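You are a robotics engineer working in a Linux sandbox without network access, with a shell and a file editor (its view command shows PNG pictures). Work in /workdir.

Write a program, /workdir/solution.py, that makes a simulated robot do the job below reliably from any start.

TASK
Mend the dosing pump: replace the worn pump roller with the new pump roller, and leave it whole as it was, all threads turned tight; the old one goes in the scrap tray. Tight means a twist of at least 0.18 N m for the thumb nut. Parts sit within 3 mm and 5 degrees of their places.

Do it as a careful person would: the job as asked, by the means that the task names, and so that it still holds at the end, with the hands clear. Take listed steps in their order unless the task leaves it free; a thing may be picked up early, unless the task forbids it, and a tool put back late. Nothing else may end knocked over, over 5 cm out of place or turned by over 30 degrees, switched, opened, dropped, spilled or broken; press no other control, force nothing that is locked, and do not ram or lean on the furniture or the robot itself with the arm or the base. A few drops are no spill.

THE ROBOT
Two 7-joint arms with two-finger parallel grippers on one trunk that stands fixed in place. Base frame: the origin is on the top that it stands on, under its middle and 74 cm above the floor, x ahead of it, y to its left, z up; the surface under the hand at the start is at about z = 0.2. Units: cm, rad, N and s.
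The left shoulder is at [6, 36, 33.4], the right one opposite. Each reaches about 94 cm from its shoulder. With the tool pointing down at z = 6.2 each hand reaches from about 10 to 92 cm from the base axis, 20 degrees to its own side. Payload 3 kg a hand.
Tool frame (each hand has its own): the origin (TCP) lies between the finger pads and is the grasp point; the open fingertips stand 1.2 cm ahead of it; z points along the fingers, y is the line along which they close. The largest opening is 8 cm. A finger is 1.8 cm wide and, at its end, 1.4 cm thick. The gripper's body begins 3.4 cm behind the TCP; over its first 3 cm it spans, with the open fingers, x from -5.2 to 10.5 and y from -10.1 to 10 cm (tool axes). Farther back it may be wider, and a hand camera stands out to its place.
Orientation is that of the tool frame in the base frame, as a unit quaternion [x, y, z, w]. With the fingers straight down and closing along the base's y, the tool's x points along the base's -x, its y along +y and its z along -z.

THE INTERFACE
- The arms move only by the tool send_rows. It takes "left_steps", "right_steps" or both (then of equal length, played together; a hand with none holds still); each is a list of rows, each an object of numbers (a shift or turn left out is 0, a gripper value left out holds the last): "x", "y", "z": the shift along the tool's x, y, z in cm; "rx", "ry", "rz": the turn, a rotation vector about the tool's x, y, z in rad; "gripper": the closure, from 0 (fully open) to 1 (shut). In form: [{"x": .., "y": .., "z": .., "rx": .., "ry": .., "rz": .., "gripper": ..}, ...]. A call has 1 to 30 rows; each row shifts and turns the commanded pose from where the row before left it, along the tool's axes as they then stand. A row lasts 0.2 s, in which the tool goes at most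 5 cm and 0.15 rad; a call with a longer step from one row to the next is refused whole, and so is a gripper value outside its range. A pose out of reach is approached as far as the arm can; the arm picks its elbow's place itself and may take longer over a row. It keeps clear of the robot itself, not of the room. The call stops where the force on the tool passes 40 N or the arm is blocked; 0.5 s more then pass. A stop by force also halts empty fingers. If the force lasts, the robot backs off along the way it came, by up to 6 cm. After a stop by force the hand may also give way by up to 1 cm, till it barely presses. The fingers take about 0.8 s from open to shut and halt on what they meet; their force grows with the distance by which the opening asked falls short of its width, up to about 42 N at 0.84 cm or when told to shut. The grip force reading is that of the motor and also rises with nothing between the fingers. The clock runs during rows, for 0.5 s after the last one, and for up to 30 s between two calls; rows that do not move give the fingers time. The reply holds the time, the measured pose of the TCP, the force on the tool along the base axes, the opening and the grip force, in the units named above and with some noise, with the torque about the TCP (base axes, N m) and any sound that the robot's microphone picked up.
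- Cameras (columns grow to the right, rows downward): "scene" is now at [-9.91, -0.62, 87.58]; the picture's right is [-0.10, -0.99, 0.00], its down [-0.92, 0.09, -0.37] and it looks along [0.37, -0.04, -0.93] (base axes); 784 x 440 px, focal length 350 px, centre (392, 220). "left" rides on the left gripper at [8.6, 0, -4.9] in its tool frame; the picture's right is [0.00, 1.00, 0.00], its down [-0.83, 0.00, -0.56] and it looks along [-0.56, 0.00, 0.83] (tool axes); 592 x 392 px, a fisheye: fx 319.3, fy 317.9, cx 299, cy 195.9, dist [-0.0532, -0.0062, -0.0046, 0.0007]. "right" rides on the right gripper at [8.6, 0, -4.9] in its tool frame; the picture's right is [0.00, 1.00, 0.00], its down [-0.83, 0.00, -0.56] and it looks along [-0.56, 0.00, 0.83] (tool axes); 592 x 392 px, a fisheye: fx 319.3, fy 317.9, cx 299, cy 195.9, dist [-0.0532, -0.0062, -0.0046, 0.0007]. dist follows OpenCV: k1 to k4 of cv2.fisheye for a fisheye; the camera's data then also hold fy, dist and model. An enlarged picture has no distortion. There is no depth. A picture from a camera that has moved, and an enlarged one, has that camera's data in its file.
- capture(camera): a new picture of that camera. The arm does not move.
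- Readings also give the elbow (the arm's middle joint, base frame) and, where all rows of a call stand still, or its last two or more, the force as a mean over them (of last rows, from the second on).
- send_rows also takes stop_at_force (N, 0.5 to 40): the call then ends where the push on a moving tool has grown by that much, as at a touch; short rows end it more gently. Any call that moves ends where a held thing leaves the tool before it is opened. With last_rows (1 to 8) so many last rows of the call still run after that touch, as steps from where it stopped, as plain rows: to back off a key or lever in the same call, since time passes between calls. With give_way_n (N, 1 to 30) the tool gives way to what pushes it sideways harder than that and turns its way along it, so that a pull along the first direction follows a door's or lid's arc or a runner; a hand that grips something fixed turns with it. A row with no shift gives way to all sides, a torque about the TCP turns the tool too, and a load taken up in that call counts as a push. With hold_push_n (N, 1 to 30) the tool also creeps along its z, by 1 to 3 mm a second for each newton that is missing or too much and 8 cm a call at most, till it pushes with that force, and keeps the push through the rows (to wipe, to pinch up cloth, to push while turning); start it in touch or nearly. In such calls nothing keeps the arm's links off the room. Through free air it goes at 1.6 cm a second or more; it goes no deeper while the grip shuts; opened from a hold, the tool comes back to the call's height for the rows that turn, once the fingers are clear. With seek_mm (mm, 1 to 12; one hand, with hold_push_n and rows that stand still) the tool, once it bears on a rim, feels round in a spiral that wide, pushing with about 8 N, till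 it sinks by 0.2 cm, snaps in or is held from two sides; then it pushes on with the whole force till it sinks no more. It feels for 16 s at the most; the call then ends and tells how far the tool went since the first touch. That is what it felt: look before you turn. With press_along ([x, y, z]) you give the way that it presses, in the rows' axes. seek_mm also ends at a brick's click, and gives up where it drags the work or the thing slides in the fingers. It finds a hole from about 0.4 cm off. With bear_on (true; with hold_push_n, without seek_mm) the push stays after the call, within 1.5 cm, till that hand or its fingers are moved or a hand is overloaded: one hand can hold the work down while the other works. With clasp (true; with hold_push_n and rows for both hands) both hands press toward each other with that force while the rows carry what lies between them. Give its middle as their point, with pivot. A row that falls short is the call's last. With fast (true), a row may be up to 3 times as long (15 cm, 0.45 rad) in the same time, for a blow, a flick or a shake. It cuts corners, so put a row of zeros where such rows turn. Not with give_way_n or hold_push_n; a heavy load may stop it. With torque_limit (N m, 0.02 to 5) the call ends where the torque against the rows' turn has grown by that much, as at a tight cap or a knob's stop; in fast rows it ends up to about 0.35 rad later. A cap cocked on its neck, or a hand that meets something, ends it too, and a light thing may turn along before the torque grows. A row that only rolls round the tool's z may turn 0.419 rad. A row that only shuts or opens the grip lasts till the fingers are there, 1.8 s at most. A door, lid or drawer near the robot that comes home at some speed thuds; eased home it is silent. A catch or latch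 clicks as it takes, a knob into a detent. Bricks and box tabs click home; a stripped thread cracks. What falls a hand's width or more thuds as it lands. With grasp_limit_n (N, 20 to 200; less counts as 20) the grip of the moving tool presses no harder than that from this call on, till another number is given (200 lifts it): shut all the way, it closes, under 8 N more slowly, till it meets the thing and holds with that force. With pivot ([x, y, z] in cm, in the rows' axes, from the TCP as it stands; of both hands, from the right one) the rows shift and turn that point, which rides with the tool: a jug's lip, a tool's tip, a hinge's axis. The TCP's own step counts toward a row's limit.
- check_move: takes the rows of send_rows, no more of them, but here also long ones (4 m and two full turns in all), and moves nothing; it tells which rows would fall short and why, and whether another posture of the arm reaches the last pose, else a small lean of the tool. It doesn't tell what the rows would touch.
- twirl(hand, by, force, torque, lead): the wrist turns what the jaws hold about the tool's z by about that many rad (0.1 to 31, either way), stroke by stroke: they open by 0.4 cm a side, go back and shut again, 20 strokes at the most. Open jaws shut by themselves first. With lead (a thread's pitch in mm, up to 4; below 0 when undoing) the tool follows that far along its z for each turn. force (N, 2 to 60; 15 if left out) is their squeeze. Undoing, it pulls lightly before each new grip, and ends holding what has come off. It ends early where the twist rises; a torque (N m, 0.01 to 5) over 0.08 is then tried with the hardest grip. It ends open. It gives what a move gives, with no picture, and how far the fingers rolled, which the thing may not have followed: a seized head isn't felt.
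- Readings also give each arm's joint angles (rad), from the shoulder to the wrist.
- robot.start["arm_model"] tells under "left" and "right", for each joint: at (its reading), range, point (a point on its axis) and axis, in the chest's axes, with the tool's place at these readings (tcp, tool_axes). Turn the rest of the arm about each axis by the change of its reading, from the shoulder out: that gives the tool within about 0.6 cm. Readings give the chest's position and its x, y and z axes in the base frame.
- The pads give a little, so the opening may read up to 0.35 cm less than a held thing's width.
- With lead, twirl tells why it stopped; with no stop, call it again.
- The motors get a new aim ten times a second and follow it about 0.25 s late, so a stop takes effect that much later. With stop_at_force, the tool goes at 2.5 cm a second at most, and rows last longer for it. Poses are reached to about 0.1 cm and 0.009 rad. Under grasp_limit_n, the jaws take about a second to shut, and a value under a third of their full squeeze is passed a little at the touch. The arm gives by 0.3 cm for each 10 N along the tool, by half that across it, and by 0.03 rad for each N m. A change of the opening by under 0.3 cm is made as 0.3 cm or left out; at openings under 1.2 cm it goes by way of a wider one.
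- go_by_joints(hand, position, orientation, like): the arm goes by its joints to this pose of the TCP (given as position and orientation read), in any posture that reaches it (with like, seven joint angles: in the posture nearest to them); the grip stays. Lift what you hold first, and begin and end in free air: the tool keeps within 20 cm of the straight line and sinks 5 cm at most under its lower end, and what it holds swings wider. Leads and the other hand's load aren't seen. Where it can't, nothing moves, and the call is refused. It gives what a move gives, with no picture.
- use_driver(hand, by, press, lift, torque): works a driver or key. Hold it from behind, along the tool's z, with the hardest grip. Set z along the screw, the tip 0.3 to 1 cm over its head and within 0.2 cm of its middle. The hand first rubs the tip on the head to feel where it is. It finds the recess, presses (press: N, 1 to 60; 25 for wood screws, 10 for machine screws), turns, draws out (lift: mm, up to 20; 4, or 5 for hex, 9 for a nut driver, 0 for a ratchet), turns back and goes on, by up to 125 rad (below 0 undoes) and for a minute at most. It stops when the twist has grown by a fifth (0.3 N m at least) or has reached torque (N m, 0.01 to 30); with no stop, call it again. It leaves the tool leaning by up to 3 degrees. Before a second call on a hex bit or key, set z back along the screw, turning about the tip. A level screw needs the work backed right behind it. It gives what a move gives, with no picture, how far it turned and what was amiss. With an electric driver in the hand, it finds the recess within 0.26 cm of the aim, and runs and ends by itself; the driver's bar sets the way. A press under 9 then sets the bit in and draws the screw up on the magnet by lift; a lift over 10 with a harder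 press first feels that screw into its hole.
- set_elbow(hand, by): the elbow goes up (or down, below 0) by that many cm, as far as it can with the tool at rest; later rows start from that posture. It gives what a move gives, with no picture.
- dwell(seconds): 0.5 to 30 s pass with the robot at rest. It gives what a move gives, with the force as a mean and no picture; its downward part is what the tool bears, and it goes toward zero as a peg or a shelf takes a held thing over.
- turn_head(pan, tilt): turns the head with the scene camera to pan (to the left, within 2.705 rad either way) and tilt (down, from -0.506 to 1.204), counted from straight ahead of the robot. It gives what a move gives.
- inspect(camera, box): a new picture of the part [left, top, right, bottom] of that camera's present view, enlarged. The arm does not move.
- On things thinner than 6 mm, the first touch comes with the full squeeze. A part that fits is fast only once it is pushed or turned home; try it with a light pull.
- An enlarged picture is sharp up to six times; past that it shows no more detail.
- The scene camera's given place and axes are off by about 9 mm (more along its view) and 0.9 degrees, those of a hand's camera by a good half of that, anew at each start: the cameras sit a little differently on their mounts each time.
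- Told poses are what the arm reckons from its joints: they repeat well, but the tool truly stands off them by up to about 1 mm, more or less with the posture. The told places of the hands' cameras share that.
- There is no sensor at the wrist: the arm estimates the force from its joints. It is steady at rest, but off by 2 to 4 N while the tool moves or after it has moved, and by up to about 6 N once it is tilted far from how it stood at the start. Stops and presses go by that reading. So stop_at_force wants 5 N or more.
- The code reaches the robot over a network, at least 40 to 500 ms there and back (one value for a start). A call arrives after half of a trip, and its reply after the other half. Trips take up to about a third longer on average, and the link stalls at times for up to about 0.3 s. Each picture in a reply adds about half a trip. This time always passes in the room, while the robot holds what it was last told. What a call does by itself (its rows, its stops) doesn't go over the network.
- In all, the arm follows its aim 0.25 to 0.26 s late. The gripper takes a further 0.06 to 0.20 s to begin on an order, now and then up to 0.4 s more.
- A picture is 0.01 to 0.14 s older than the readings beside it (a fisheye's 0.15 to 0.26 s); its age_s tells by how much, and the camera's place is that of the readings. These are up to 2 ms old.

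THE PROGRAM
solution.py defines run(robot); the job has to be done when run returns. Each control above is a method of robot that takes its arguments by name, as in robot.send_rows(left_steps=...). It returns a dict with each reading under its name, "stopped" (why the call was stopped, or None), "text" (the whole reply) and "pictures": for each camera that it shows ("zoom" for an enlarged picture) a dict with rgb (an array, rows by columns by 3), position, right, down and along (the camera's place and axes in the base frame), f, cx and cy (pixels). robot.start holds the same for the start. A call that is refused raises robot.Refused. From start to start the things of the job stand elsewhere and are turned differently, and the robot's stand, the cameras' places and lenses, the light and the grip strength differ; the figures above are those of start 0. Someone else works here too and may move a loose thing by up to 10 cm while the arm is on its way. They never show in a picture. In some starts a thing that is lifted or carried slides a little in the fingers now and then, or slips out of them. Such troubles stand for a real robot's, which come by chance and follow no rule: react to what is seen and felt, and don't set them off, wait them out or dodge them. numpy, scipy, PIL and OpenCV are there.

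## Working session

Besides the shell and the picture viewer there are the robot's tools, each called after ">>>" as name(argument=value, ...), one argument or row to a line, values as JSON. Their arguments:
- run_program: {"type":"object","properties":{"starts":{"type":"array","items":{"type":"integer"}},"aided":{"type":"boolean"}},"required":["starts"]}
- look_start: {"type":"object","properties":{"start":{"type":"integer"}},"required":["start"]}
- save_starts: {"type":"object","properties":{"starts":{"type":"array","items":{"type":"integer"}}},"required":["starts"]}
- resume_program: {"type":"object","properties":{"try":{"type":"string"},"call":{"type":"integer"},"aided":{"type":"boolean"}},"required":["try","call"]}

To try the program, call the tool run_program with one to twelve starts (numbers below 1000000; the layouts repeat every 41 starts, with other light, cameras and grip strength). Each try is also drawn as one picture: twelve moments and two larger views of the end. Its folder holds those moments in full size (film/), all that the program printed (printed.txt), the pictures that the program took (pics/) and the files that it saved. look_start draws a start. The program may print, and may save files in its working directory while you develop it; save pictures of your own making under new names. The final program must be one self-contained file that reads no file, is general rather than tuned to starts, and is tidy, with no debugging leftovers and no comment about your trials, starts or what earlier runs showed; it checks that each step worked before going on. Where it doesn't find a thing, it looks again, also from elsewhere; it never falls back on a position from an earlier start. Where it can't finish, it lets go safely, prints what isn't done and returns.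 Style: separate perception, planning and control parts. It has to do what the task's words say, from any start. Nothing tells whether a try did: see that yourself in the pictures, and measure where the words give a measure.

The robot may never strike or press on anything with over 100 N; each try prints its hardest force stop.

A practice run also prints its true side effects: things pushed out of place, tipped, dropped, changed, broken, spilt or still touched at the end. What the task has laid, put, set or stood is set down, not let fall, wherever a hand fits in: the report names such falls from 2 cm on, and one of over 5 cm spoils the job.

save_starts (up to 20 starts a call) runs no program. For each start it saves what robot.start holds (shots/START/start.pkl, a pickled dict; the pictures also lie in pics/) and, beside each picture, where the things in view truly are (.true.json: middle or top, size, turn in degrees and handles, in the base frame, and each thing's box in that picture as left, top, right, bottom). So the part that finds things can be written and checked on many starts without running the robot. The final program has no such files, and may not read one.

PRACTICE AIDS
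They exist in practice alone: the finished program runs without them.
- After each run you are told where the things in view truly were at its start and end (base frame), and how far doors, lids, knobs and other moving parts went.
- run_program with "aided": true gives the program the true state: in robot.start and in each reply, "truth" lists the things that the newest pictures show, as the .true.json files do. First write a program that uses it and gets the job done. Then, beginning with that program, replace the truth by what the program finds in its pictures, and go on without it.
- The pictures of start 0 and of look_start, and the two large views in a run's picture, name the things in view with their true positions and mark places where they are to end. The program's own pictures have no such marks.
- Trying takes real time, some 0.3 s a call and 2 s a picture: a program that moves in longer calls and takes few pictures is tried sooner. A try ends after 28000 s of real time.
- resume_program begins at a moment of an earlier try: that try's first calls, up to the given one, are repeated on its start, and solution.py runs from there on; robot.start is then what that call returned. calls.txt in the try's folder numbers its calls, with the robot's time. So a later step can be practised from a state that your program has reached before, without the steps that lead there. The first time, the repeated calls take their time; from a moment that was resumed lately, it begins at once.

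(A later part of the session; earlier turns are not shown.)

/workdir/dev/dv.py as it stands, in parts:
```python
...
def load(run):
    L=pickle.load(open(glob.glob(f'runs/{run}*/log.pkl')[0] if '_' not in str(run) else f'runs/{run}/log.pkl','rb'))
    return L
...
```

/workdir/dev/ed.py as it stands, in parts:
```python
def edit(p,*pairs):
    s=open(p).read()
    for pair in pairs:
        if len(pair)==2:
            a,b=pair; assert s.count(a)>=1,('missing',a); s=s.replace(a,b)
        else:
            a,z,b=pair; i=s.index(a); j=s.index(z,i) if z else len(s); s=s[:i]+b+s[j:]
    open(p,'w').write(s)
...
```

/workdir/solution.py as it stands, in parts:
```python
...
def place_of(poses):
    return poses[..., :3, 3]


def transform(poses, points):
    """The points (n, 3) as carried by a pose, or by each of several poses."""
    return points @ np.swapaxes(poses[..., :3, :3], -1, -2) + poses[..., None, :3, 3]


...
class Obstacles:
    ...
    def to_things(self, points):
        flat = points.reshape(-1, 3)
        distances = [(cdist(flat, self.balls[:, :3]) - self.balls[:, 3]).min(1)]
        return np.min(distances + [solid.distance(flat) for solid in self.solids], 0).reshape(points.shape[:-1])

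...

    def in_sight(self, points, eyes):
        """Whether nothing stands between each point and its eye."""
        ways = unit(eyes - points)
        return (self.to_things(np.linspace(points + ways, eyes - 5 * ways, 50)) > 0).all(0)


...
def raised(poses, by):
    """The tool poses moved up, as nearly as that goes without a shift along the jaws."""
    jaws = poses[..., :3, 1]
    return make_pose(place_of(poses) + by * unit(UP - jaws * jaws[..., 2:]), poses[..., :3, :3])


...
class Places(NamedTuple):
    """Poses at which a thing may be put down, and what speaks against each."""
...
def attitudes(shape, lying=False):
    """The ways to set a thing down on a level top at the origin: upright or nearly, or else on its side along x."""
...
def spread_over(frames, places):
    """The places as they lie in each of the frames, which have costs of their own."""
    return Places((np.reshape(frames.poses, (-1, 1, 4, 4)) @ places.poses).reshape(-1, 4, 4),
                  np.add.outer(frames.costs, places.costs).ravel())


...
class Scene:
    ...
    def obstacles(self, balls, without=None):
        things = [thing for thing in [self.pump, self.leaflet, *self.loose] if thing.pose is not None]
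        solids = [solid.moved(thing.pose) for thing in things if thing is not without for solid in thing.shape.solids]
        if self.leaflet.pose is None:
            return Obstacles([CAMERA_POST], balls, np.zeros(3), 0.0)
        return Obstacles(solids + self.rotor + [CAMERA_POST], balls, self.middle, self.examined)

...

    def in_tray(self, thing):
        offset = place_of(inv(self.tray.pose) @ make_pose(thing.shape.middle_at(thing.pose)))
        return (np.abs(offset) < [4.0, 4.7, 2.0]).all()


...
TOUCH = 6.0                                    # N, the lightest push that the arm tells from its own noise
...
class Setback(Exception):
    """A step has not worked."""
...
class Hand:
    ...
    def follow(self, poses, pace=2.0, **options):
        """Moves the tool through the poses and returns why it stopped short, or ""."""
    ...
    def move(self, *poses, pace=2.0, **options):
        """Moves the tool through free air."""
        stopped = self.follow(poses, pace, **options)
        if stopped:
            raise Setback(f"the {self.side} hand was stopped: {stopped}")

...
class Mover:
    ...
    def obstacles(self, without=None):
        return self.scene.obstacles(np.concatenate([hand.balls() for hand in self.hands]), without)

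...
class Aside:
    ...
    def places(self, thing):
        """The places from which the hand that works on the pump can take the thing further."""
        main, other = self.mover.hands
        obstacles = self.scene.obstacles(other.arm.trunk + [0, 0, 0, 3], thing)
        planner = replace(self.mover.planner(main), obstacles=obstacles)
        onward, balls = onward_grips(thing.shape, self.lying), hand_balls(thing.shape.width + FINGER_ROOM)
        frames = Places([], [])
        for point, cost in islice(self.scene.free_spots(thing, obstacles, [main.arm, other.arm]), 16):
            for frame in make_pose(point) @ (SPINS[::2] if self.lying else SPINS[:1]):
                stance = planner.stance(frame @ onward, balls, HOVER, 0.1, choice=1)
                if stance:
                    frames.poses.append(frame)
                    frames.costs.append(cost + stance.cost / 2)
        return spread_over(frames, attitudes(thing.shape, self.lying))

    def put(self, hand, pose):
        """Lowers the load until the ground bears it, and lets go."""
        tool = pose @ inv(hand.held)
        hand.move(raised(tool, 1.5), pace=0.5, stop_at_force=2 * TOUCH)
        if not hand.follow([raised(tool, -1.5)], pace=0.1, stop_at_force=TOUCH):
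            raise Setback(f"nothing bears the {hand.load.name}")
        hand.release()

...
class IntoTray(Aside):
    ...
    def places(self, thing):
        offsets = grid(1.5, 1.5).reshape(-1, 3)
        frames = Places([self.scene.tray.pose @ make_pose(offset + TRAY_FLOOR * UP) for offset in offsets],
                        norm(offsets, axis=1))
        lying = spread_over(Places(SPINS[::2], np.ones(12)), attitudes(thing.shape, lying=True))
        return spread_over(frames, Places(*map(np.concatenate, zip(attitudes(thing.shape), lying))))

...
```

```bash
cd /workdir && md5sum solution.py && sed -n 1,480p src/5_control.py
```

```text
d1e39683443d2c44711d65a91e923d30  solution.py
# ======================================================================================================
# Control
# ======================================================================================================

TOUCH = 6.0                                    # N, the lightest push that the arm tells from its own noise
TIGHTENING = 0.3                               # N m, safely over the 0.18 N m that count as tight
PITCH = 1.0                                    # mm
MOST_TURNS = 15                                # more than a stud's thread has
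LEAD_IN = 0.35                                 # a nut slides further than this onto a stud before its thread begins
ATTEMPTS = 10
CLOSE_LOOK, WIDE_LOOK = (7.0, 4.5, 2.7), (20.0, 15.0, 11.0)  # heights of the TCP over what is looked at, best first
SEEN, GLIMPSED = 0.5, 0.3                      # the least scores of a thing in plain view, and of one half hidden


class Setback(Exception):
    """A step has not worked."""


class Refusal(Setback):
    """The robot has refused a call, and nothing has moved."""


class Slip(Exception):
    """A thing has left the jaws; whatever was being done with it has to begin anew."""


class Hand:
    """One arm with its gripper and its camera."""

    def __init__(self, robot, side):
        self.robot, self.side, self.readings = robot, side, robot.start
        self.arm = Arm(robot.start, side)
        self.camera = inv(self.pose) @ View.of(robot.start["pictures"][side]).pose
        self.mount = None                      # the camera's error, once it is measured
        self.load = self.held = None           # the thing in the jaws, and its pose in the tool frame
        self.load_width = 0.0
        self.missed = np.zeros((0, 7))         # postures that it has failed to get to

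    def reading(self, name):
        return np.array(self.readings[f"{self.side}_{name}"])

    @property
    def pose(self):
        return make_pose(self.reading("position"), Rotation.from_quat(self.reading("orientation")).as_matrix())

    @property
    def posture(self):
        return self.reading("joint angles")

    @property
    def width(self):
        return float(self.reading("width"))

    def is_at(self, posture, within=np.inf):
        """Whether the tool is where the posture has it, with elbow and wrist `within` so many rad of it."""
        error = inv(self.arm.tool(posture[None])[0]) @ self.pose
        return (norm(place_of(error)) < 0.5 and norm(rotation_vector(error)) < 0.06
                and np.abs(self.posture - posture)[3:].max() < within)

    def balls(self):
        """The whole arm as it stands, as an obstacle."""
        middles, radii = self.arm.balls(self.posture[None], hand_balls(self.width))
        return np.concatenate([self.arm.trunk, np.column_stack([middles[0], radii])]) + [0, 0, 0, ARM_MARGIN]

    def call(self, control, **arguments):
        """Runs a control and returns why it stopped, or "". Notices when the load is gone."""
        try:
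            self.readings = getattr(self.robot, control)(**arguments)
        except self.robot.Refused as refusal:
            raise Refusal(f"the robot refused {control}: {refusal}") from None
        stopped = self.readings["stopped"] or ""
        if self.load and ("left the tool" in stopped or self.width < 0.5 * self.load_width):
            lost, self.load = self.load, None
            lost.last = self.pose @ self.held
            self.open(lost.shape.width + FINGER_ROOM)
            raise Slip(f"the {lost.name} has slipped out of the fingers")
        return stopped

    def send(self, rows, **options):
        return self.call("send_rows", **{f"{self.side}_steps": rows}, **options)

    def paced(self, poses, pace):
        """The way from here through the poses, cut into steps that fit a row and go `pace` cm at most."""
        poses = np.array([self.pose, *poses])
        steps = inv(poses[:-1]) @ poses[1:]
        lengths = np.maximum(norm(place_of(steps), axis=1) / pace, norm(rotation_vector(steps), axis=1) / 0.13)
        way = np.append(0, np.cumsum(lengths + 1e-6))
        at = np.linspace(0, way[-1], int(way[-1]) + 2)[1:]
        return make_pose(interp1d(way, place_of(poses), axis=0)(at),
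                         Slerp(way, Rotation.from_matrix(poses[:, :3, :3]))(at).as_matrix())

    def rows(self, poses):
        steps = inv(np.array([self.pose, *poses[:-1]])) @ poses
        return [dict(zip(("x", "y", "z", "rx", "ry", "rz"), step))
                for step in np.hstack([place_of(steps), rotation_vector(steps)]).tolist()]

    def can_follow(self, poses):
        sparse = poses[np.unique(np.linspace(0, len(poses) - 1, 30).astype(int))]
        try:
            return "fall short" not in self.robot.check_move(**{f"{self.side}_steps": self.rows(sparse)})["text"]
        except self.robot.Refused:
            return False

    def follow(self, poses, pace=2.0, **options):
        """Moves the tool through the poses and returns why it stopped short, or ""."""
        poses = self.paced(poses, pace)
        for first in range(0, len(poses), 30):
            stopped = self.send(self.rows(poses[first:first + 30]), **options)
            if stopped:
                return stopped
        return ""

    def move(self, *poses, pace=2.0, **options):
        """Moves the tool through free air."""
        stopped = self.follow(poses, pace, **options)
        if stopped:
            raise Setback(f"the {self.side} hand was stopped: {stopped}")

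    def align(self, pose):
        """Moves the tool to a nearby pose, gently and as exactly as it can."""
        for _ in range(3):
            self.move(pose, pace=0.5, stop_at_force=2 * TOUCH)
            if norm(place_of(self.pose - pose) * [1, 1, 0.3]) < 0.07:
                return
        if norm(place_of(self.pose) - place_of(pose)) > 0.25:
            raise Setback(f"the {self.side} hand does not get to its place")

    def rise_to(self, height):
        self.move(raised(self.pose, max(height - self.pose[2, 3], 0.5)), pace=0.5, stop_at_force=35)

    def swing(self, posture):
        """Goes to a nearby posture by the joints, or by rows along the same way if that is refused."""
        poses = self.arm.tool(between(self.posture, posture, 0.1))
        try:
            stopped = self.call("go_by_joints", hand=self.side, position=place_of(poses[-1]).tolist(),
                                orientation=Rotation.from_matrix(poses[-1, :3, :3]).as_quat().tolist(),
                                like=posture.tolist())
        except Refusal:
            stopped = self.follow(poses) if self.can_follow(poses) else "it finds no way"
        if stopped:
            raise Setback(f"the {self.side} arm was stopped: {stopped}")

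    def open(self, opening):
        for _ in range(3):
            if not self.send([{"gripper": 1 - opening / 8}, {}]) and self.width > opening - 0.4:
                return
        raise Setback(f"the {self.side} hand does not open")

    def close(self):
        self.send([{"gripper": 1.0}, {}], grasp_limit_n=200)

    def carry(self, thing, pose):
        self.load, self.held, self.load_width = thing, inv(self.pose) @ pose, self.width
        thing.pose = None

    def let_go(self):
        self.load.pose = self.load.last = self.pose @ self.held
        self.load = None

    def release(self):
        self.let_go()
        self.open(self.load_width + FINGER_ROOM)

    def twirl(self, way, travel, **options):
        """Turns a nut on (way 1) or off (-1), stroke by stroke, and returns how that ended.

        The hand follows the nut along the thread for `travel` cm at most.
        """
        start, turns = place_of(self.pose), 0.0
        while turns < MOST_TURNS:
            stroke = float(max(self.arm.free_roll(self.posture, way), 0.3))
            stopped = self.call("twirl", hand=self.side, by=way * stroke, force=25, lead=way * PITCH, **options)
            if "no room" in stopped or "blocked" in stopped:
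                self.missed = np.vstack([self.missed, self.posture])
            if stopped:
                return stopped
            turns += stroke / (2 * np.pi)
            self.send([{"rz": float(-way * self.arm.free_roll(self.posture, -way) / 12)}] * 12)
            self.align(make_pose(start - way * min(turns * PITCH / 10, travel) * UP, self.pose[:3, :3]))
        return ""

    def picture(self):
        """What the camera shows once the arm has come to rest, with its error taken out if that is known."""
        self.call("dwell", seconds=0.5)
        picture = self.robot.capture(camera=self.side)["pictures"][self.side]
        view = replace(View.of(picture), pose=self.pose @ self.camera)
        return view if self.mount is None else view.corrected(self.mount)


class Mover:
    """Takes either hand from place to place, clear of the things and of the other arm."""

    def __init__(self, robot, scene):
        self.scene = scene
        self.hands = [Hand(robot, "right"), Hand(robot, "left")]  # the one that works on the pump comes first
        self.random = np.random.default_rng(0)

    def other(self, hand):
        return self.hands[self.hands[0] is hand]

    def obstacles(self, without=None):
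        return self.scene.obstacles(np.concatenate([hand.balls() for hand in self.hands]), without)

    def planner(self, hand, without=None):
        balls = hand_balls(hand.width, hand.load and hand.load.shape, hand.held)
        obstacles = self.scene.obstacles(self.other(hand).balls(), without)
        return Planner(hand.arm, hand.posture, balls, obstacles, hand.missed)

    def travel(self, hand, posture, by_joints=False):
        """Takes the arm to the posture: in straight lines if they are free, else by its joints."""
        missed, hand.missed = hand.missed, np.vstack([hand.missed, posture])
        poses = None if by_joints else self.planner(hand).straight_way(posture)
        if poses is not None and hand.can_follow(poses):
            hand.move(*poses)
        if not hand.is_at(posture, 0.4):
            rises = (4, 10, 60) if hand.load else (60,)
            ways = (self.planner(hand).joint_way(posture, rise, self.random) for rise in rises)
            for step in next(filter(None, ways), []):
                hand.swing(step)
        if not hand.is_at(posture):
            raise Setback(f"the {hand.side} arm finds no free way")
        hand.missed = missed

    def clear_the_way(self, hand, point):
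        """Takes this hand's arm away from the space over the point."""
        posture = self.planner(hand).out_of_the_way(point)
        if posture is not None:
            self.travel(hand, posture, by_joints=True)

    def clear_the_view(self, point):
        for hand in reversed(self.hands):
            if not hand.load:
                self.clear_the_way(hand, point)

    def choose_hand(self):
        """Puts first the hand that reaches both nuts with the least strain."""
        def strain(hand):
            over = shift(z=NUT.grip + HOVER) @ SPINS[::2] @ FINGERS_DOWN
            poses = [self.scene.pump.pose @ stud @ over for stud in STUDS]
            return max(hand.arm.strain(np.concatenate([hand.arm.postures(pose) for pose in each])).min(initial=np.inf)
                       for each in poses)
        self.hands.sort(key=strain)

    def withdraw(self, hand):
        if place_of(hand.pose)[2] < 30:
            x, y, _ = place_of(hand.pose) - hand.arm.shoulder
            self.travel(hand, REST_POSTURE + np.arctan2(y, x) * hand.arm.axes[0, 2] * np.eye(7)[0])


class Scout:
    """Takes the cameras to where they are needed and keeps the scene up to date."""

    def __init__(self, robot, scene, mover):
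        self.robot, self.scene, self.mover = robot, scene, mover
        self.head_view = View.of(robot.start["pictures"]["scene"])
        self.head_error = np.zeros(3)

    def face(self, point):
        x, y, z = point - self.head_view.eye
        self.robot.turn_head(pan=float(np.clip(np.arctan2(y, x), -2.7, 2.7)),
                             tilt=float(min(np.arctan2(-z, np.hypot(x, y)), 1.2)))
        self.robot.dwell(seconds=0.5)
        self.head_view = View.of(self.robot.capture(camera="scene")["pictures"]["scene"])

    def overview(self, point, half_span):
        """An enlarged view from the head of the bench round the point."""
        size = np.array(self.head_view.rgb.shape[1::-1])
        half = size * min(half_span * self.head_view.focal[0] / norm(point - self.head_view.eye) / size[1], 0.5)
        middle = np.clip(self.head_view.project(point + self.head_error), half, size - half)
        corners = np.concatenate([middle - half, middle + half]).astype(int).tolist()
        view = View.of(self.robot.inspect(camera="scene", box=corners)["pictures"]["zoom"])
        return replace(view, pose=make_pose(-self.head_error) @ view.pose)

    def viewpoint(self, hand, point, heights, without=None, unlike=()):
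        self.scene.examined = max(self.scene.examined, norm((point - self.scene.middle)[:2]) + 18)
        self.mover.clear_the_way(self.mover.other(hand), point)
        return self.mover.planner(hand, without).viewpoint(point, heights, [view.eye for view in unlike])

    def look(self, hand, point, heights, without=None, unlike=()):
        """Takes the hand to where its camera sees the point, and returns the view."""
        stance = self.viewpoint(hand, point, heights, without, unlike)
        if stance is None:
            raise Setback(f"the {hand.side} hand cannot look at {np.round(point)}")
        self.mover.travel(hand, stance.posture)
        return hand.picture()

    def find_pump(self):
        """Finds the pump, and the leaflet that faces it, from the head."""
        ahead = np.array([35, 0, BENCH])
        for attempt, aside in enumerate((0, 40, -40, 0, 40, -40)):
            if attempt > 2:
                self.mover.clear_the_view(ahead + [0, aside, 0])
            if attempt > 0:
                self.face(ahead + [0, aside, 0])
            for rough in islice(distinct(search(self.head_view, PUMP, ahead, 75), PUMP), 3):
                pump = spot(self.overview(place_of(rough.pose), 16), PUMP, place_of(rough.pose), 3, LEVEL)
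                if pump.score > SEEN:
                    self.note_pump(pump.pose)
                    self.mover.choose_hand()
                    return self.find_leaflet()
        raise Setback("the pump is not to be seen")

    def note_pump(self, pose):
        self.scene.pump.pose, self.scene.cover.pose = pose, pose @ COVER_SEAT
        self.scene.rotor = [cylinder(PIN_CIRCLE + 1, 0, ROTOR_TOP + 2.2).moved(pose)]
        for nut, stud in zip(self.scene.nuts, STUDS):
            nut.pose = pose @ stud

    def find_leaflet(self):
        def faces_pump(sighting):
            return place_of(inv(sighting.pose) @ self.scene.pump.pose)[0] < -6

        self.mover.clear_the_view(self.scene.middle)
        self.face(self.scene.middle)
        leaflet = spot(self.head_view, LEAFLET, self.scene.middle, 28, LEVEL, possible=faces_pump)
        if leaflet.pose is None:
            raise Setback("it is not to be seen where the leaflet stands")
        self.scene.leaflet.pose = leaflet.pose

    def glance_round(self):
        """Notes roughly where the head sees the tray and the new roller."""
        views = [(self.overview(point, 16), point) for point in round_about(self.scene.middle)]
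        for thing in (self.scene.tray, self.scene.new_roller):
            sighting = best_of(each for view, point in views for each in self.sightings(view, thing, point, 18))
            if sighting.score > 0.85 * thing.shape.sure:
                thing.pose = sighting.pose

    def calibrate(self, hand, thing, aims):
        """Measures the error of the hand's camera, and the thing, in views of pairs (point, heights)."""
        views = []
        for point, heights in aims:
            views.append(self.look(hand, point, heights, unlike=views))
        mount, sighting = calibrate(views, thing.shape, thing.pose)
        if sighting.score < SEEN:
            raise Setback(f"the views of the {thing.name} do not agree")
        hand.mount, thing.pose = mount, sighting.pose
        return [view.corrected(mount) for view in views]

    def survey_pump(self):
        """Measures the pump, the leaflet and the bare bench round them from close by."""
        scene, hand = self.scene, self.mover.hands[0]
        knob, *nuts = (thing.shape.top_at(thing.pose) for thing in [scene.cover, *scene.nuts])
        aims = [(knob, CLOSE_LOOK), (knob, CLOSE_LOOK)] + [(point, CLOSE_LOOK[-1:]) for point in (*nuts, knob)]
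        views = self.calibrate(hand, scene.pump, aims)
        self.note_pump(scene.pump.pose)
        from_head = spot(self.head_view, PUMP, scene.middle, 5, LEVEL)
        if from_head.score > SEEN:
            self.head_error = place_of(from_head.pose) - scene.middle
        scene.leaflet.pose = refine_leaflet(views, make_pose(-self.head_error) @ scene.leaflet.pose)
        views.append(replace(self.head_view, pose=make_pose(-self.head_error) @ self.head_view.pose))
        scene.spots = (scene.middle + grid(27, 1.5)).reshape(-1, 3)
        obstacles = self.mover.obstacles()
        scene.bare = np.max([bare_radius(view, scene.spots) * obstacles.in_sight(scene.spots, view.eye)
                             for view in views], 0)

    def sightings(self, view, thing, point, half_span):
        """The poses near the point, on the bench or on the pump, at which a fresh view may show the thing."""
        shape = thing.shape
        obstacles = self.mover.obstacles(without=thing)
        rough = search(view, shape, on_bench(point), half_span)
        if shape is not TRAY and thing.last is not None and norm(on_bench(point) - self.scene.middle) < half_span + 7:
            over = on_bench(point) if half_span < 8 else self.scene.middle
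            for level in (ROTOR_TOP, COVER_SEAT[2, 3] + 0.3, COVER_SEAT[2, 3] + 2):
                rough += search(view, shape, over + level * UP, min(half_span, 8))

        def possible(sighting):
            return (obstacles.in_sight(shape.top_at(sighting.pose), view.eye) and obstacles.admit(shape, sighting.pose)
                    and (shape is not NEW_ROLLER or is_white(view, shape, sighting.pose)))

        rough = filter(possible, distinct(best_first(rough), shape, 3))
        return best_first(filter(possible, (refine([view], shape, each.pose, LOOSE) for each in islice(rough, 12))))

    def examine(self, hand, thing, guess):
        """Looks at a likely pose from two sides; if the thing is there, notes its exact pose."""
        shape, thing.pose = thing.shape, guess
        if hand.mount is None:
            self.calibrate(hand, thing, [(shape.top_at(guess), CLOSE_LOOK)] * 4)
        first = self.look(hand, shape.top_at(thing.pose), CLOSE_LOOK, thing)
        likely = self.sightings(first, thing, shape.top_at(thing.pose), 3)[:3]
        likely.append(refine([first], shape, thing.pose, LOOSE))
        if best_of(likely).score < GLIMPSED:
            return False
        thing.pose = best_of(likely).pose
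        views = [first, self.look(hand, shape.top_at(thing.pose), CLOSE_LOOK, thing, unlike=[first])]
        likely = [refine(views, shape, sighting.pose, FREE, 0.8) for sighting in likely]
        best = best_of(likely)
        if best.score < shape.sure or np.sin(lean_of(best.pose)) > 0.08:
            best = fit_askew(views, shape, likely)
        if (best.score < shape.sure or min(match(view, shape, best.pose) for view in views) < GLIMPSED
                or not self.mover.obstacles(without=thing).admit(shape, best.pose)):
            return False
        thing.pose = thing.last = settled(views, shape, best.pose, guess if thing.last is None else thing.last)
        return True

    def wider_looks(self, near):
        """Views of the bench round a point, each with the point that it is aimed at."""
        hand = self.mover.hands[0]
        yield hand.picture(), near
        with suppress(Setback):
            yield self.look(hand, near + 2 * UP, WIDE_LOOK), near
        with suppress(Setback):
            self.mover.clear_the_view(near)
        for point in round_about(near):
            yield self.overview(point, 16), point
        in_sight = partial(self.mover.obstacles().in_sight, eyes=self.head_view.eye)
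        for point in sorted(round_about(near)[1:], key=lambda point: in_sight(point + lathe((0, 6))).sum()):
            with suppress(Setback):
                yield self.look(hand, point + 2 * UP, WIDE_LOOK), point

    def guesses(self, thing):
        """Poses at which the thing may be: where it was, then what ever wider looks turn up, the faint ones last."""
        if thing.pose is not None:
            yield thing.pose
        faint = []
        near = self.scene.middle if thing.last is None else on_bench(place_of(thing.last))
        for view, point in self.wider_looks(near):
            for sighting in islice(distinct(self.sightings(view, thing, point, 18), thing.shape), 2):
                if sighting.score > 0.85 * thing.shape.sure:
                    yield sighting.pose
                elif sighting.score > GLIMPSED:
                    faint.append(sighting)
        yield from (sighting.pose for sighting in islice(distinct(best_first(faint), thing.shape), 4))

    def locate(self, thing):
        """Finds the thing and measures its pose from close by."""
        tried = []
        for guess in self.guesses(thing):
            top = thing.shape.top_at(guess)
            hands = (hand for hand in self.mover.hands if self.viewpoint(hand, top, CLOSE_LOOK, thing))
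            hand = next(hands, None) if sum(norm(top - before) < 1.5 for before in tried) < 2 else None
            with suppress(Setback):
                if hand and self.examine(hand, thing, guess):
                    return
            tried.append(top)
            thing.pose = None
        raise Setback(f"the {thing.name} is not to be found")

    def find_worn_roller(self):
        """Finds the worn roller in the open pump, and returns the seat that it stands on."""
        scene, roller = self.scene, self.scene.worn_roller
        view = self.look(self.mover.hands[0], scene.middle + (ROTOR_TOP + 2.3) * UP, CLOSE_LOOK)
        sighting = spot(view, roller.shape, scene.middle + ROTOR_TOP * UP, 3, LEVEL, [np.eye(4)])
        if sighting.score < SEEN or abs(norm((place_of(sighting.pose) - scene.middle)[:2]) - PIN_CIRCLE) > 0.4:
            raise Setback("no worn roller is to be seen in the pump")
        others = [make_pose(scene.middle) @ spin @ make_pose(-scene.middle) @ sighting.pose for spin in SPINS[8::8]]
        scene.rotor = [roller.shape.solids[0].moved(pose) for pose in others] + [PIN.moved(sighting.pose)]
        roller.pose = sighting.pose
        self.locate(roller)
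        return make_pose(np.append(place_of(roller.pose)[:2], BENCH + ROTOR_TOP))

    def keep_track(self):
        """Looks from the head whether things on the bench have been moved."""
        for thing in self.scene.loose:
            if thing.pose is None or place_of(thing.pose)[2] > 2 or thing is self.scene.worn_roller:
                continue
            rim = thing.shape.top_at(thing.pose) + lathe((0, 2))[::6]
            if self.mover.obstacles(without=thing).in_sight(rim, self.head_view.eye).all():
                view = self.overview(place_of(thing.pose), 14)
                if refine([view], thing.shape, thing.pose, LEVEL, 0.8).score < GLIMPSED:
                    sighting = best_of(self.sightings(view, thing, place_of(thing.pose), 11))
                    if sighting.score > thing.shape.sure:
                        thing.pose = sighting.pose

    def confirm(self, hand, thing):
        """Makes sure that the thing below the hand is still where it was measured; returns the small difference."""
        sighting = refine([hand.picture()], thing.shape, thing.pose, LEVEL)
        offset = thing.shape.middle_at(sighting.pose) - thing.shape.middle_at(thing.pose)
        if sighting.score < GLIMPSED or norm(offset) > 0.3:
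            raise Setback(f"the {thing.name} is no longer where it was")
        return offset

    def check_load(self, hand):
        """Measures how the load sits in the jaws."""
        view, shape = hand.picture(), hand.load.shape
        slid, swivelled = (best_of(refine([view], shape, hand.pose @ hand.held, play, reach, hand.pose[:3, :3])
                                   for reach in (0.3, 0.8)) for play in (SLID, SWIVELLED))
        sighting = swivelled if swivelled.score > slid.score + 0.12 else slid
        if sighting.score > GLIMPSED:
            hand.held = inv(hand.pose) @ sighting.pose
```

```bash
cd /workdir && sed -n 590,782p src/5_control.py; cat dev/build.sh; cat dev/ed.py; ls dev
```

```text
        return lean_of(held @ FINGERS_DOWN) < 0.07 and norm(place_of(held)[:2]) < 0.2

    def put(self, hand, pose):
        self.slide_on(hand, pose, self.depth - LEAD_IN)
        travel = place_of(hand.pose @ hand.held - pose)[2]
        hand.let_go()
        try:
            self.tight = "torque asked" in hand.twirl(1, travel, torque=TIGHTENING)
        finally:
            hand.open(NUT.width + FINGER_ROOM)

    def reached(self, thing):
        return self.tight and super().reached(thing)


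class Fitter:
    """Moves things to their goals, and checks each time that they are there."""

    def __init__(self, scout):
        self.scout, self.scene, self.mover = scout, scout.scene, scout.mover

    def halfway(self, thing):
        """The goals for a thing that has to be gripped anew, best first."""
        return [Aside(self.scout)] + [Aside(self.scout, lying=True)] * (thing.shape is not COVER)

    def bring(self, thing, goal):
        for _ in range(ATTEMPTS):
            try:
                hand = next((hand for hand in self.mover.hands if hand.load is thing), None)
                if hand:
                    self.put(hand, self.halfway(hand.load))
                    continue
                self.scout.locate(thing)
                if goal.reached(thing):
                    return
                self.put(*self.pick(thing, goal))
            except (Setback, Slip) as setback:
                print(f"Trying again, as {setback}.")
        raise Setback(f"the {thing.name} could not be brought to its place")

    def plan_pick(self, hand, thing, goal):
        """A stance to take the thing with a grip that also lets it be put at the goal, and the grip's width."""
        planner, places = self.mover.planner(hand, thing), goal.places(thing)
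        for sway, (grip, width) in product(sways(thing), grips(thing.shape)):
            if goal.suits(inv(grip)):
                balls = hand_balls(width + FINGER_ROOM)
                stance = planner.stance(thing.pose @ symmetries(thing.shape) @ grip @ sway, balls, HOVER)
                if stance and planner.stance(places.poses @ grip, balls, HOVER, costs=places.costs):
                    return stance, grip, width
        return None

    def pick(self, thing, goal):
        """Takes the thing up. Returns the hand, and the goals that are open to it, best first."""
        goals = [goal, *self.halfway(thing)]
        main, other = self.mover.hands
        for hand, first in [(main, 0), *product((main, other), range(1, len(goals)))]:
            self.mover.clear_the_way(self.mover.other(hand), place_of(thing.pose))
            plan = self.plan_pick(hand, thing, goals[first])
            if plan and hand is other and self.scout.examine(hand, thing, thing.pose):
                plan = self.plan_pick(hand, thing, goals[first])
            if plan:
                self.take(hand, thing, *plan)
                return hand, goals[first:]
        raise Setback(f"no hand can get at the {thing.name}")

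    def take(self, hand, thing, stance, grip, width):
        hand.open(width + FINGER_ROOM)
        self.mover.travel(hand, stance.posture)
        tool = make_pose(self.scout.confirm(hand, thing)) @ stance.pose
        try:
            hand.align(raised(tool, 1.5))
            hand.align(tool)
            studs = place_of(self.scene.pump.pose @ STUDS)
            if thing.shape is NUT and norm((place_of(thing.pose) - studs) / [0.5, 0.5, 1.5], axis=1).min() < 1:
                if "come off" not in hand.twirl(-1, STUD_TOP - STUDS[0][2, 3]):
                    raise Setback(f"the {thing.name} does not come off")
                tool = hand.pose
            hand.close()
            if not thing.shape.width - 0.45 < hand.width < width + 0.25:
                raise Setback(f"the jaws have missed the {thing.name}")
        except Setback:
            hand.open(width + FINGER_ROOM)
            hand.rise_to(stance.pose[2, 3] + HOVER)
            raise
        hand.carry(thing, tool @ inv(grip))
        self.scout.check_load(hand)
        hand.rise_to(stance.pose[2, 3] + HOVER)
        self.scout.check_load(hand)

    def put(self, hand, goals):
        """Puts the load at the first of the goals that can be reached as it is held, and returns that goal."""
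        thing = hand.load
        for goal in (goal for goal in goals if goal.suits(hand.held)):
            goal.prepare()
            places, balls = goal.places(thing), hand_balls(hand.width + FINGER_ROOM)
            stance = self.mover.planner(hand).stance(places.poses @ inv(hand.held), balls, HOVER, -0.2, places.costs)
            if stance:
                pose = stance.pose @ hand.held
                self.mover.travel(hand, stance.posture)
                self.scout.check_load(hand)
                try:
                    goal.put(hand, pose)
                finally:
                    hand.rise_to(stance.pose[2, 3] + HOVER)
                return goal
        raise Setback(f"there is no way to put the {thing.name} down")

    def let_go(self):
        """Puts down whatever is still held, as gently as can be."""
        for hand in self.mover.hands:
            with suppress(Setback, Slip):
                if hand.load:
                    self.put(hand, self.halfway(hand.load))
            with suppress(Setback, Slip):
                if hand.load:
                    hand.follow([shift(z=-hand.pose[2, 3]) @ hand.pose], pace=0.3, stop_at_force=TOUCH)
                    hand.release()


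class Repair:
    """The job, step by step."""

    def __init__(self, robot):
        self.scene = Scene()
        self.mover = Mover(robot, self.scene)
        self.scout = Scout(robot, self.scene, self.mover)
        self.fitter = Fitter(self.scout)
        self.pin = None                        # the seat of the roller that is changed

    def look_round(self):
        persist(self.scout.find_pump)
        self.scout.glance_round()
        persist(self.scout.survey_pump)
        persist(self.scout.locate, self.scene.tray)
        persist(self.scout.locate, self.scene.new_roller)

    def take_off_the_nuts(self):
        for nut in self.scene.nuts:
            self.fitter.bring(nut, Aside(self.scout))

    def take_off_the_cover(self):
        self.fitter.bring(self.scene.cover, Aside(self.scout))

    def scrap_the_worn_roller(self):
        self.pin = persist(self.scout.find_worn_roller)
        self.fitter.bring(self.scene.worn_roller, IntoTray(self.scout))

    def fit_the_new_roller(self):
        self.fitter.bring(self.scene.new_roller, OntoSeat(self.scout, self.pin, NEW_ROLLER.height))

    def put_the_cover_back(self):
        seat = self.scene.pump.pose @ COVER_SEAT
        self.fitter.bring(self.scene.cover, OntoSeat(self.scout, seat, STUD_TOP - COVER_SEAT[2, 3]))

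    def screw_the_nuts_tight(self):
        for nut, stud in zip(self.scene.nuts, STUDS):
            self.fitter.bring(nut, OntoStud(self.scout, self.scene.pump.pose @ stud))

    def check_the_scrap_tray(self):
        self.fitter.bring(self.scene.worn_roller, IntoTray(self.scout))

    def carry_out(self):
        steps = [self.look_round, self.take_off_the_nuts, self.take_off_the_cover, self.scrap_the_worn_roller,
                 self.fit_the_new_roller, self.put_the_cover_back, self.screw_the_nuts_tight, self.check_the_scrap_tray]
        try:
            while steps:
                steps[0]()
                print(f"Done: {title(steps.pop(0))}.")
        except Exception as trouble:           # whatever it is, the hands still have to let go and get clear
            print(f"Giving up, as {trouble}.")
            print(f"Not done: {', '.join(map(title, steps))}.")
        self.fitter.let_go()
        for hand in self.mover.hands:
            with suppress(Setback, Slip):
                self.mover.withdraw(hand)


def title(step):
    return step.__name__.replace("_", " ")


def persist(step, *arguments):
    """Runs a step, and again if it meets a setback."""
    for _ in range(4):
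        try:
            return step(*arguments)
        except Setback as setback:
            print(f"Trying again, as {setback}.")
    return step(*arguments)


def run(robot):
    Repair(robot).carry_out()
cd /workdir; cat src/[1-5]_*.py > dev/sol.py
if [ "$1" = final ]; then cp dev/sol.py solution.py; elif [ "$1" = dev ]; then cat dev/sol.py dev/wrap.py $2 > solution.py; fi
python -m pyflakes dev/sol.py 2>/dev/null || python -m py_compile dev/sol.py
def edit(p,*pairs):
    s=open(p).read()
    for pair in pairs:
        if len(pair)==2:
            a,b=pair; assert s.count(a)>=1,('missing',a); s=s.replace(a,b)
        else:
            a,z,b=pair; i=s.index(a); j=s.index(z,i) if z else len(s); s=s[:i]+b+s[j:]
    open(p,'w').write(s)
G,M,V,P,C=['/workdir/src/'+n+'.py' for n in('1_geometry','2_models','3_perception','4_planning','5_control')]
__pycache__
a.png
a.py
base.py
build.sh
cal1.py
cam.py
dv.py
e.py
ed.py
extra.py
final_019.py
kin.py
l.sh
leaf.py
lm.py
m0.png
m1.png
m1.txt
m2.png
m2.txt
m3.png
m4.png
map.py
mock.py
mock2.py
mont.py
probe_trunk.py
refus.py
s.sh
short.sh
sol.py
stat.sh
summ.py
t10.py
t11.py
t12.py
t13.py
t14.py
t15.py
t16.py
t17.py
t18.py
t19.py
t2.py
t20.py
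t21.py
t22.py
t3.py
t4.py
t5.py
t6.py
t7.py
t8.py
t9.py
t_scene.py
vis.py
wrap.py
x_hand.py
```

```bash
cd /workdir && md5sum solution.py && cat src/[1-5]_*.py | md5sum && python3 - <<'E'
import sys; sys.path.insert(0,'dev')
from ed import *
edit(P,
('''    def in_sight(self, points, eyes):
''','''    def roomy(self, shape, places):
        """Those of the places at which a thing has a finger's width to spare all round."""
        good = self.to_things(transform(places.poses, shape.points[::6])).min(1) > 1.5
        return Places(places.poses[good], places.costs[good])

    def in_sight(self, points, eyes):
'''),
('''    def in_tray(self, thing):
''','''    def give_up_spot(self, point):
        elsewhere = norm(self.spots - point, axis=1) > 3
        self.spots, self.bare = self.spots[elsewhere], self.bare[elsewhere]

    def in_tray(self, thing):
'''))
edit(C,
('''        return spread_over(frames, attitudes(thing.shape, self.lying))
''','''        return obstacles.roomy(thing.shape, spread_over(frames, attitudes(thing.shape, self.lying)))
'''),
('''        hand.move(raised(tool, 1.5), pace=0.5, stop_at_force=2 * TOUCH)
        if not hand.follow''','''        if hand.follow([raised(tool, 1.5)], pace=0.5, stop_at_force=2 * TOUCH):
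            self.scene.give_up_spot(place_of(pose))
            raise Setback(f"something is in the way of the {hand.load.name} as it is lowered")
        if not hand.follow'''))
E
sh dev/build.sh; cat dev/mock.py | head -80; cat dev/wrap.py | head -60
for d in runs/01[4689]_start*; do echo -n "$d: L$(ls $d/pics | grep -c 'left.png') R$(ls $d/pics | grep -c 'right.png'); "; done
```

```text
d1e39683443d2c44711d65a91e923d30  solution.py
d1e39683443d2c44711d65a91e923d30  -
"""Kinematic dry run of the planning on saved layouts: python dev/mock.py [-v] starts..."""
from dv import *
import sol, types
class Mock:
    class Refused(Exception): pass
    def __init__(s,d):
        s.start=d; s.arm={h:Arm(d,h) for h in('left','right')}; s.q={h:np.array(d[h+'_joint angles']) for h in s.arm}; s.w={h:8 for h in s.arm}; s.nj=0; s.want=2
    def reply(s,stopped=None):
        r={'stopped':stopped,'text':''}
        for h in s.arm:
            T=s.arm[h].tool(s.q[h][None])[0]; r.update({h+'_position':T[:3,3],h+'_orientation':Rotation.from_matrix(T[:3,:3]).as_quat(),h+'_joint angles':s.q[h],h+'_width':s.w[h]})
        return r
    def run(s,h,rows):
        q=s.q[h]; T=s.arm[h].tool(q[None])[0]
        for r in rows:
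            v=np.array([r.get(k,0) for k in('x','y','z','rx','ry','rz')]); T=T@make_pose(v[:3],rotation(v[3:]))
            q=s.arm[h].track(q[None]+0.003,T[None])
            if q is None: return None
            q=q[0]
        c=s.arm[h].postures(T)
        if len(c) and norm(c-q,axis=1).min()<0.3: q=c[norm(c-q,axis=1).argmin()]
        return q
    def send_rows(s,left_steps=None,right_steps=None,**k):
        h='left' if left_steps else 'right'; rows=left_steps or right_steps
        if 'gripper' in rows[0]: g=rows[0]['gripper']; s.w[h]=s.want if g==1 else 8*(1-g); return s.reply()
        q=s.run(h,rows)
        if q is not None: s.q[h]=q
        return s.reply()
    def check_move(s,left_steps=None,right_steps=None): return {'text':'fall short' if s.run('left' if left_steps else 'right',left_steps or right_steps) is None else ''}
    def go_by_joints(s,hand,like,**k): s.q[hand]=np.array(like); s.nj+=1; return s.reply()
    def twirl(s,hand,**k):
        if '-v' in sys.argv: print('   twirl',s.q[hand],round(k['by'],1))
        return s.reply('come off torque asked')
    def dwell(s,**k): return s.reply()
def dry(start,verbose=False,override=None,slip=None):
    d,T=shot(start); R=Mock(d); job=Repair(R); sc=job.scene; log=[]
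    say=lambda *a:log.append(' '.join(map(str,a)))
    sol.print=lambda t:None if t.startswith('Done') else say('!!',t)
    c=T('pump cover')[0]; P=make_pose([*c['centre'][:2],.2])@turn(z=np.radians(c['yaw']+90))
    lf=T('dosing pump leaflet') or [{'centre':np.add(c['centre'],[23,3,0]),'yaw':-90}]
    new=min(T('pump roller'),key=lambda x:x['centre'][2]); tr_=T('doser scrap')[0]
    truth={sc.new_roller:make_pose(np.add(new['centre'],[0,0,-1.1])),sc.tray:make_pose([*tr_['top'][:2],.2])@turn(z=np.radians(tr_['yaw']+90)),sc.worn_roller:P@shift(-2.2,0,ROTOR_TOP)}
    if override: override(sc,truth,P)
    sol.Hand.picture=lambda h:types.SimpleNamespace(eye=transform(h.pose,CAMERA_IN_HAND)[0])
    S=job.scout
    def find_pump():
        S.note_pump(P); job.mover.choose_hand()
        for h in job.mover.hands[::-1]: job.mover.clear_the_way(h,sc.middle)
        sc.leaflet.pose=make_pose([*lf[0]['centre'][:2],.2])@turn(z=np.radians(lf[0]['yaw']+90))@shift(-9.4)
    def survey():
        vs=[]; knob,*nuts=(t.shape.top_at(t.pose) for t in[sc.cover,*sc.nuts])
        for p,hh in [(knob,CLOSE_LOOK)]*2+[(p,CLOSE_LOOK[-1:]) for p in(*nuts,knob)]: vs.append(S.look(job.mover.hands[0],p,hh,unlike=vs))
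        sc.spots=(sc.middle+grid(27,1.5)).reshape(-1,3); r=transform(inv(P),sc.spots)
        sc.bare=np.min([abs(r[:,0]+8.5),abs(r[:,1]+23),abs(r[:,1]-25)],0)*job.mover.obstacles().in_sight(sc.spots,S.head_view.eye)*(r[:,1]>-23)
    def examine(h,t,g,*a):
        t.pose=g; a=S.look(h,t.shape.top_at(g),CLOSE_LOOK,t); b=S.look(h,t.shape.top_at(g),CLOSE_LOOK,t,unlike=[a]); t.last=g
        base=norm(unit(a.eye-place_of(g))-unit(b.eye-place_of(g)))
        if base<0.35: say('small baseline',t.name,round(base,2))
        return True
    def worn():
        w=truth[sc.worn_roller]; sc.rotor=[WORN_ROLLER.solids[0].moved(P@sp@inv(P)@w) for sp in SPINS[8::8]]+[PIN.moved(w)]; sc.worn_roller.pose=w; return make_pose(place_of(w))
    S.find_pump,S.survey_pump,S.examine,S.find_worn_roller=find_pump,survey,examine,worn
    S.guesses=lambda t:[t.pose if t.pose is not None else truth.get(t,t.last)]
    S.glance_round=lambda:None; S.confirm=lambda h,t:np.zeros(3); S.check_load=lambda h:None; S.keep_track=lambda:None
    def put(g,h,pose):
        t=h.load; h.move(pose@inv(h.held)); h.release(); g.tight=True
        if lean_of(t.pose)<0.5: t.pose=t.last=make_pose(place_of(pose)*[1,1,0]+[0,0,pose[2,3] if lean_of(pose)<.01 else .2])@turn(z=np.arctan2(pose[1,0],pose[0,0]))
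        truth.pop(t,None); say(f'  {t.name[:8]}>{type(g).__name__[:6]}{place_of(pose)[:2].round().astype(int)}'+(f' lean{np.degrees(lean_of(pose)):.0f}' if lean_of(pose)>.01 else ''))
        if slip: slip(sc,t,P)
    sol.Aside.put=sol.OntoSeat.put=sol.OntoStud.put=put
    take=job.fitter.take
    def take2(h,t,st,grip,width):
        R.want=width; sl=np.degrees(np.arctan2(-grip[0,2],-grip[2,2]))
        if abs(sl)>1 or h is not job.mover.hands[0]: say(f'  [{h.side} slant {sl:.0f} cost {st.cost:.1f}]')
        take(h,t,st,grip,width)
    job.fitter.take=take2
    t0=time.process_time(); job.carry_out()
    print(start,job.mover.hands[0].side,f'cpu {time.process_time()-t0:.0f} swings {R.nj}',''.join(l for l in log if verbose or '>' not in l or ('Aside' in l and 'new' in l))[:600 if not verbose else None],flush=True)
    return job
if __name__=='__main__':


# ---------------- development wrapper ----------------
import sys as _sys, pickle as _pickle, time as _time, traceback as _tb
np.set_printoptions(precision=2, suppress=True, linewidth=200)
_LOG = []; _ST = {'t': 0, 'truth': [], 'tag': ''}
_NAMES = {'first thumb nut': 'thumb nut', 'second thumb nut': 'thumb nut', 'cover': 'pump cover', 'new roller': 'pump roller', 'worn roller': 'worn pump roller', 'scrap tray': 'doser scrap'}
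_OUT = None
def _say(*a):
    print(f"[{_ST['t']:.0f}]", *a, file=_OUT, flush=True)
def _err(thing, pose):
    if pose is None: return 'None'
    mid = thing.shape.middle_at(pose); s = f'{mid} lean {np.degrees(lean_of(pose)):.1f}'
    ts = [x for x in _ST['truth'] if x['name'] == _NAMES.get(thing.name)]
    if ts:
        x = min(ts, key=lambda x: norm(mid - x.get('centre', x.get('top'))))
        s += f" ERR {mid - x.get('centre', x.get('top'))} truetilt {x.get('tilt')}"
        if thing.name == 'cover': s += f" yawerr {(np.degrees(np.arctan2(pose[1,0],pose[0,0])) - x['yaw']) % 180 - 90:.1f}"
    return s
class _Robot:
    def __init__(s, r): s.r = r; s.start = r.start; s.Refused = r.Refused; s.n = 0
    def __getattr__(s, name):
        def f(**k):
            s.n += 1
            try: r = getattr(s.r, name)(**k)
            except s.Refused as e:
                _say('   REFUSED', name, e, {a: b for a, b in k.items() if 'steps' not in a}); raise
            _ST['t'] = r.get('time_s', _ST['t'])
            if r.get('pictures'):
                t = r.get('truth', []); _ST['truth'] = t['things'] if isinstance(t, dict) else t
                for cam, p in r['pictures'].items():
                    p = dict(p); p['png'] = cv2.imencode('.jpg', p.pop('rgb'), [1, 97, cv2.IMWRITE_JPEG_SAMPLING_FACTOR, cv2.IMWRITE_JPEG_SAMPLING_FACTOR_444])[1]
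                    for h in _ST['job'].mover.hands:
                        if h.side == cam:
                            T = h.pose @ h.camera; p.update(position=T[:3, 3], right=T[:3, 0], down=T[:3, 1], along=T[:3, 2], hand=h.pose, held=h.held)
                    _LOG.append(dict(tag=_ST['tag'], cam=k.get('camera'), pic=p, truth=_ST['truth'], mount={h.side: h.mount for h in _ST['job'].mover.hands}, head_error=_ST['job'].scout.head_error))
                    _say(f'   .pic {len(_LOG)-1} {cam}')
            side = k.get('hand') or ('left' if 'left_steps' in k else 'right' if 'right_steps' in k else None)
            if side and side + '_position' in r:
                g = lambda n: np.array(r[side + '_' + n])
                _say(f"   .{s.n} {name} {side[0]} {len(k.get(side + '_steps', []))}", {a: (round(b, 2) if isinstance(b, float) else b) for a, b in k.items() if a not in ('hand', 'position', 'orientation', 'like') and 'steps' not in a}, g('position'), 'F', g('ft_force'), 'Mz', g('moment')[2], 'w', g('width'), 'q', g('joint angles'), r.get('fingers rolled', ''), ('STOP ' + r['stopped']) if r['stopped'] else '', r['text'].split('\n')[-1] if 'seek_mm' in k else '')
            if name == 'check_move' and 'fall short' in r['text']: _say('   check_move:', r['text'][:200])
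            return r
        return f
def _trace(cls, name, show):
    old = getattr(cls, name)
    def new(self, *a, **k):
        t0 = _time.process_time(); out = old(self, *a, **k)
        s = show(self, out, *a, **k)
        if s is not None: _say(f'{name}: {s} (pic {len(_LOG)-1}, cpu {_time.process_time()-t0:.1f})')
        return out
    setattr(cls, name, new)
_refine = refine
def refine(*a, **k):
    out = _refine(*a, **k); _ST['score'] = out.score; return out
_trace(Scout, 'examine', lambda s, o, h, t, g: f"{t.name} {o} sc {_ST['score']:.2f} {_err(t, t.pose)}")
_best_of = best_of
def best_of(s):
    out = _best_of(s); _ST['score'] = out.score; return out
_trace(Scout, 'confirm', lambda s, o, h, t: f"{t.name} {o} sc {_ST['score']:.2f} {_err(t, make_pose(o) @ t.pose)}")
runs/014_start11: L1 R103; runs/014_start13: L1 R87; runs/014_start17: L1 R91; runs/014_start23: L126 R1; runs/014_start28: L90 R1; runs/014_start4: L133 R1; runs/016_start12: L1 R91; runs/016_start14: L1 R85; runs/016_start26: L1 R94; runs/016_start27: L87 R1; runs/016_start29: L1 R85; runs/016_start4: L86 R1; runs/018_start10: L1 R99; runs/018_start15: L1 R89; runs/018_start16: L1 R89; runs/018_start18: L1 R89; runs/018_start19: L1 R89; runs/018_start20: L1 R92; runs/018_start21: L1 R89; runs/018_start25: L1 R94; runs/018_start7: L1 R94; runs/018_start8: L1 R89; runs/018_start9: L1 R95; runs/019_start30: L1 R89; runs/019_start31: L1 R94; runs/019_start32: L1 R89; runs/019_start33: L1 R89; runs/019_start34: L1 R89; runs/019_start35: L1 R89; runs/019_start36: L1 R89; runs/019_start37: L1 R89; runs/019_start38: L1 R100; runs/019_start39: L1 R97; runs/019_start40: L1 R91; 
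```

```bash
cd /workdir && diff dev/final_019.py dev/sol.py; sed -n 80,100p dev/mock.py; ls shots | sort -n | tr '\n' ' '; nproc
```

```text
722a723,727
>     def roomy(self, shape, places):
>         """Those of the places at which a thing has a finger's width to spare all round."""
>         good = self.to_things(transform(places.poses, shape.points[::6])).min(1) > 1.5
>         return Places(places.poses[good], places.costs[good])
> 
1002a1008,1011
>     def give_up_spot(self, point):
>         elsewhere = norm(self.spots - point, axis=1) > 3
>         self.spots, self.bare = self.spots[elsewhere], self.bare[elsewhere]
> 
1514c1523
<         return spread_over(frames, attitudes(thing.shape, self.lying))
---
>         return obstacles.roomy(thing.shape, spread_over(frames, attitudes(thing.shape, self.lying)))
1519c1528,1530
<         hand.move(raised(tool, 1.5), pace=0.5, stop_at_force=2 * TOUCH)
---
>         if hand.follow([raised(tool, 1.5)], pace=0.5, stop_at_force=2 * TOUCH):
>             self.scene.give_up_spot(place_of(pose))
>             raise Setback(f"something is in the way of the {hand.load.name} as it is lowered")
if __name__=='__main__':
    for a in sys.argv[1:]:
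        if a!='-v': dry(int(a),'-v' in sys.argv)
0 1 2 3 4 5 6 7 8 9 10 11 12 13 14 15 16 17 18 19 20 21 22 23 24 25 26 27 28 29 2
```

```bash
cd /workdir && ls shots | sort -n | OMP_NUM_THREADS=1 OPENBLAS_NUM_THREADS=1 timeout 560 xargs -P $(nproc) -n 1 python dev/mock.py 2>&1 | cut -c1-300
```

```text
1 right cpu 28 swings 17 
0 right cpu 31 swings 60 
2 right cpu 27 swings 19 
3 right cpu 28 swings 16 
5 right cpu 25 swings 45 
4 left cpu 29 swings 132 
6 right cpu 25 swings 18 
7 right cpu 29 swings 69 
9 right cpu 26 swings 29 
8 right cpu 30 swings 75 
10 right cpu 26 swings 58 
11 right cpu 39 swings 113 small baseline new roller 0.34small baseline new roller 0.34  [right slant -20 cost 7.8]  new roll>Aside[ 32 -12]
12 right cpu 28 swings 23 
13 right cpu 34 swings 77   [right slant -11 cost 6.8]
14 right cpu 27 swings 17 
15 right cpu 28 swings 22 
16 right cpu 30 swings 63 
17 right cpu 39 swings 60 small baseline new roller 0.34small baseline new roller 0.34  [right slant -27 cost 8.3]  new roll>Aside[16 -9]
18 right cpu 32 swings 43 
19 right cpu 31 swings 65 
20 right cpu 30 swings 48 
21 right cpu 30 swings 70 
22 right cpu 28 swings 43 
24 right cpu 30 swings 76 
23 left cpu 33 swings 129 
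25 right cpu 25 swings 22 
26 right cpu 29 swings 62 small baseline new roller 0.34small baseline new roller 0.34  [right slant -11 cost 7.8]
27 left cpu 31 swings 119 
28 left cpu 34 swings 140 
29 right cpu 29 swings 18 
```

```bash
cd /workdir && sh dev/build.sh final && md5sum solution.py && awk 'length>120' solution.py | wc -l && cp solution.py dev/final_020.py && ls runs | sed 's/.*start//' | sort -nu | tr '\n' ' '
```

```text
9d71a240dc977ce97f3ee9cba770834d  solution.py
0
0 1 2 3 4 5 6 7 8 9 10 11 12 13 14 15 16 17 18 19 20 21 22 23 24 25 26 27 28 29 30 31 32 33 34 35 36 37 38 39 40 
```

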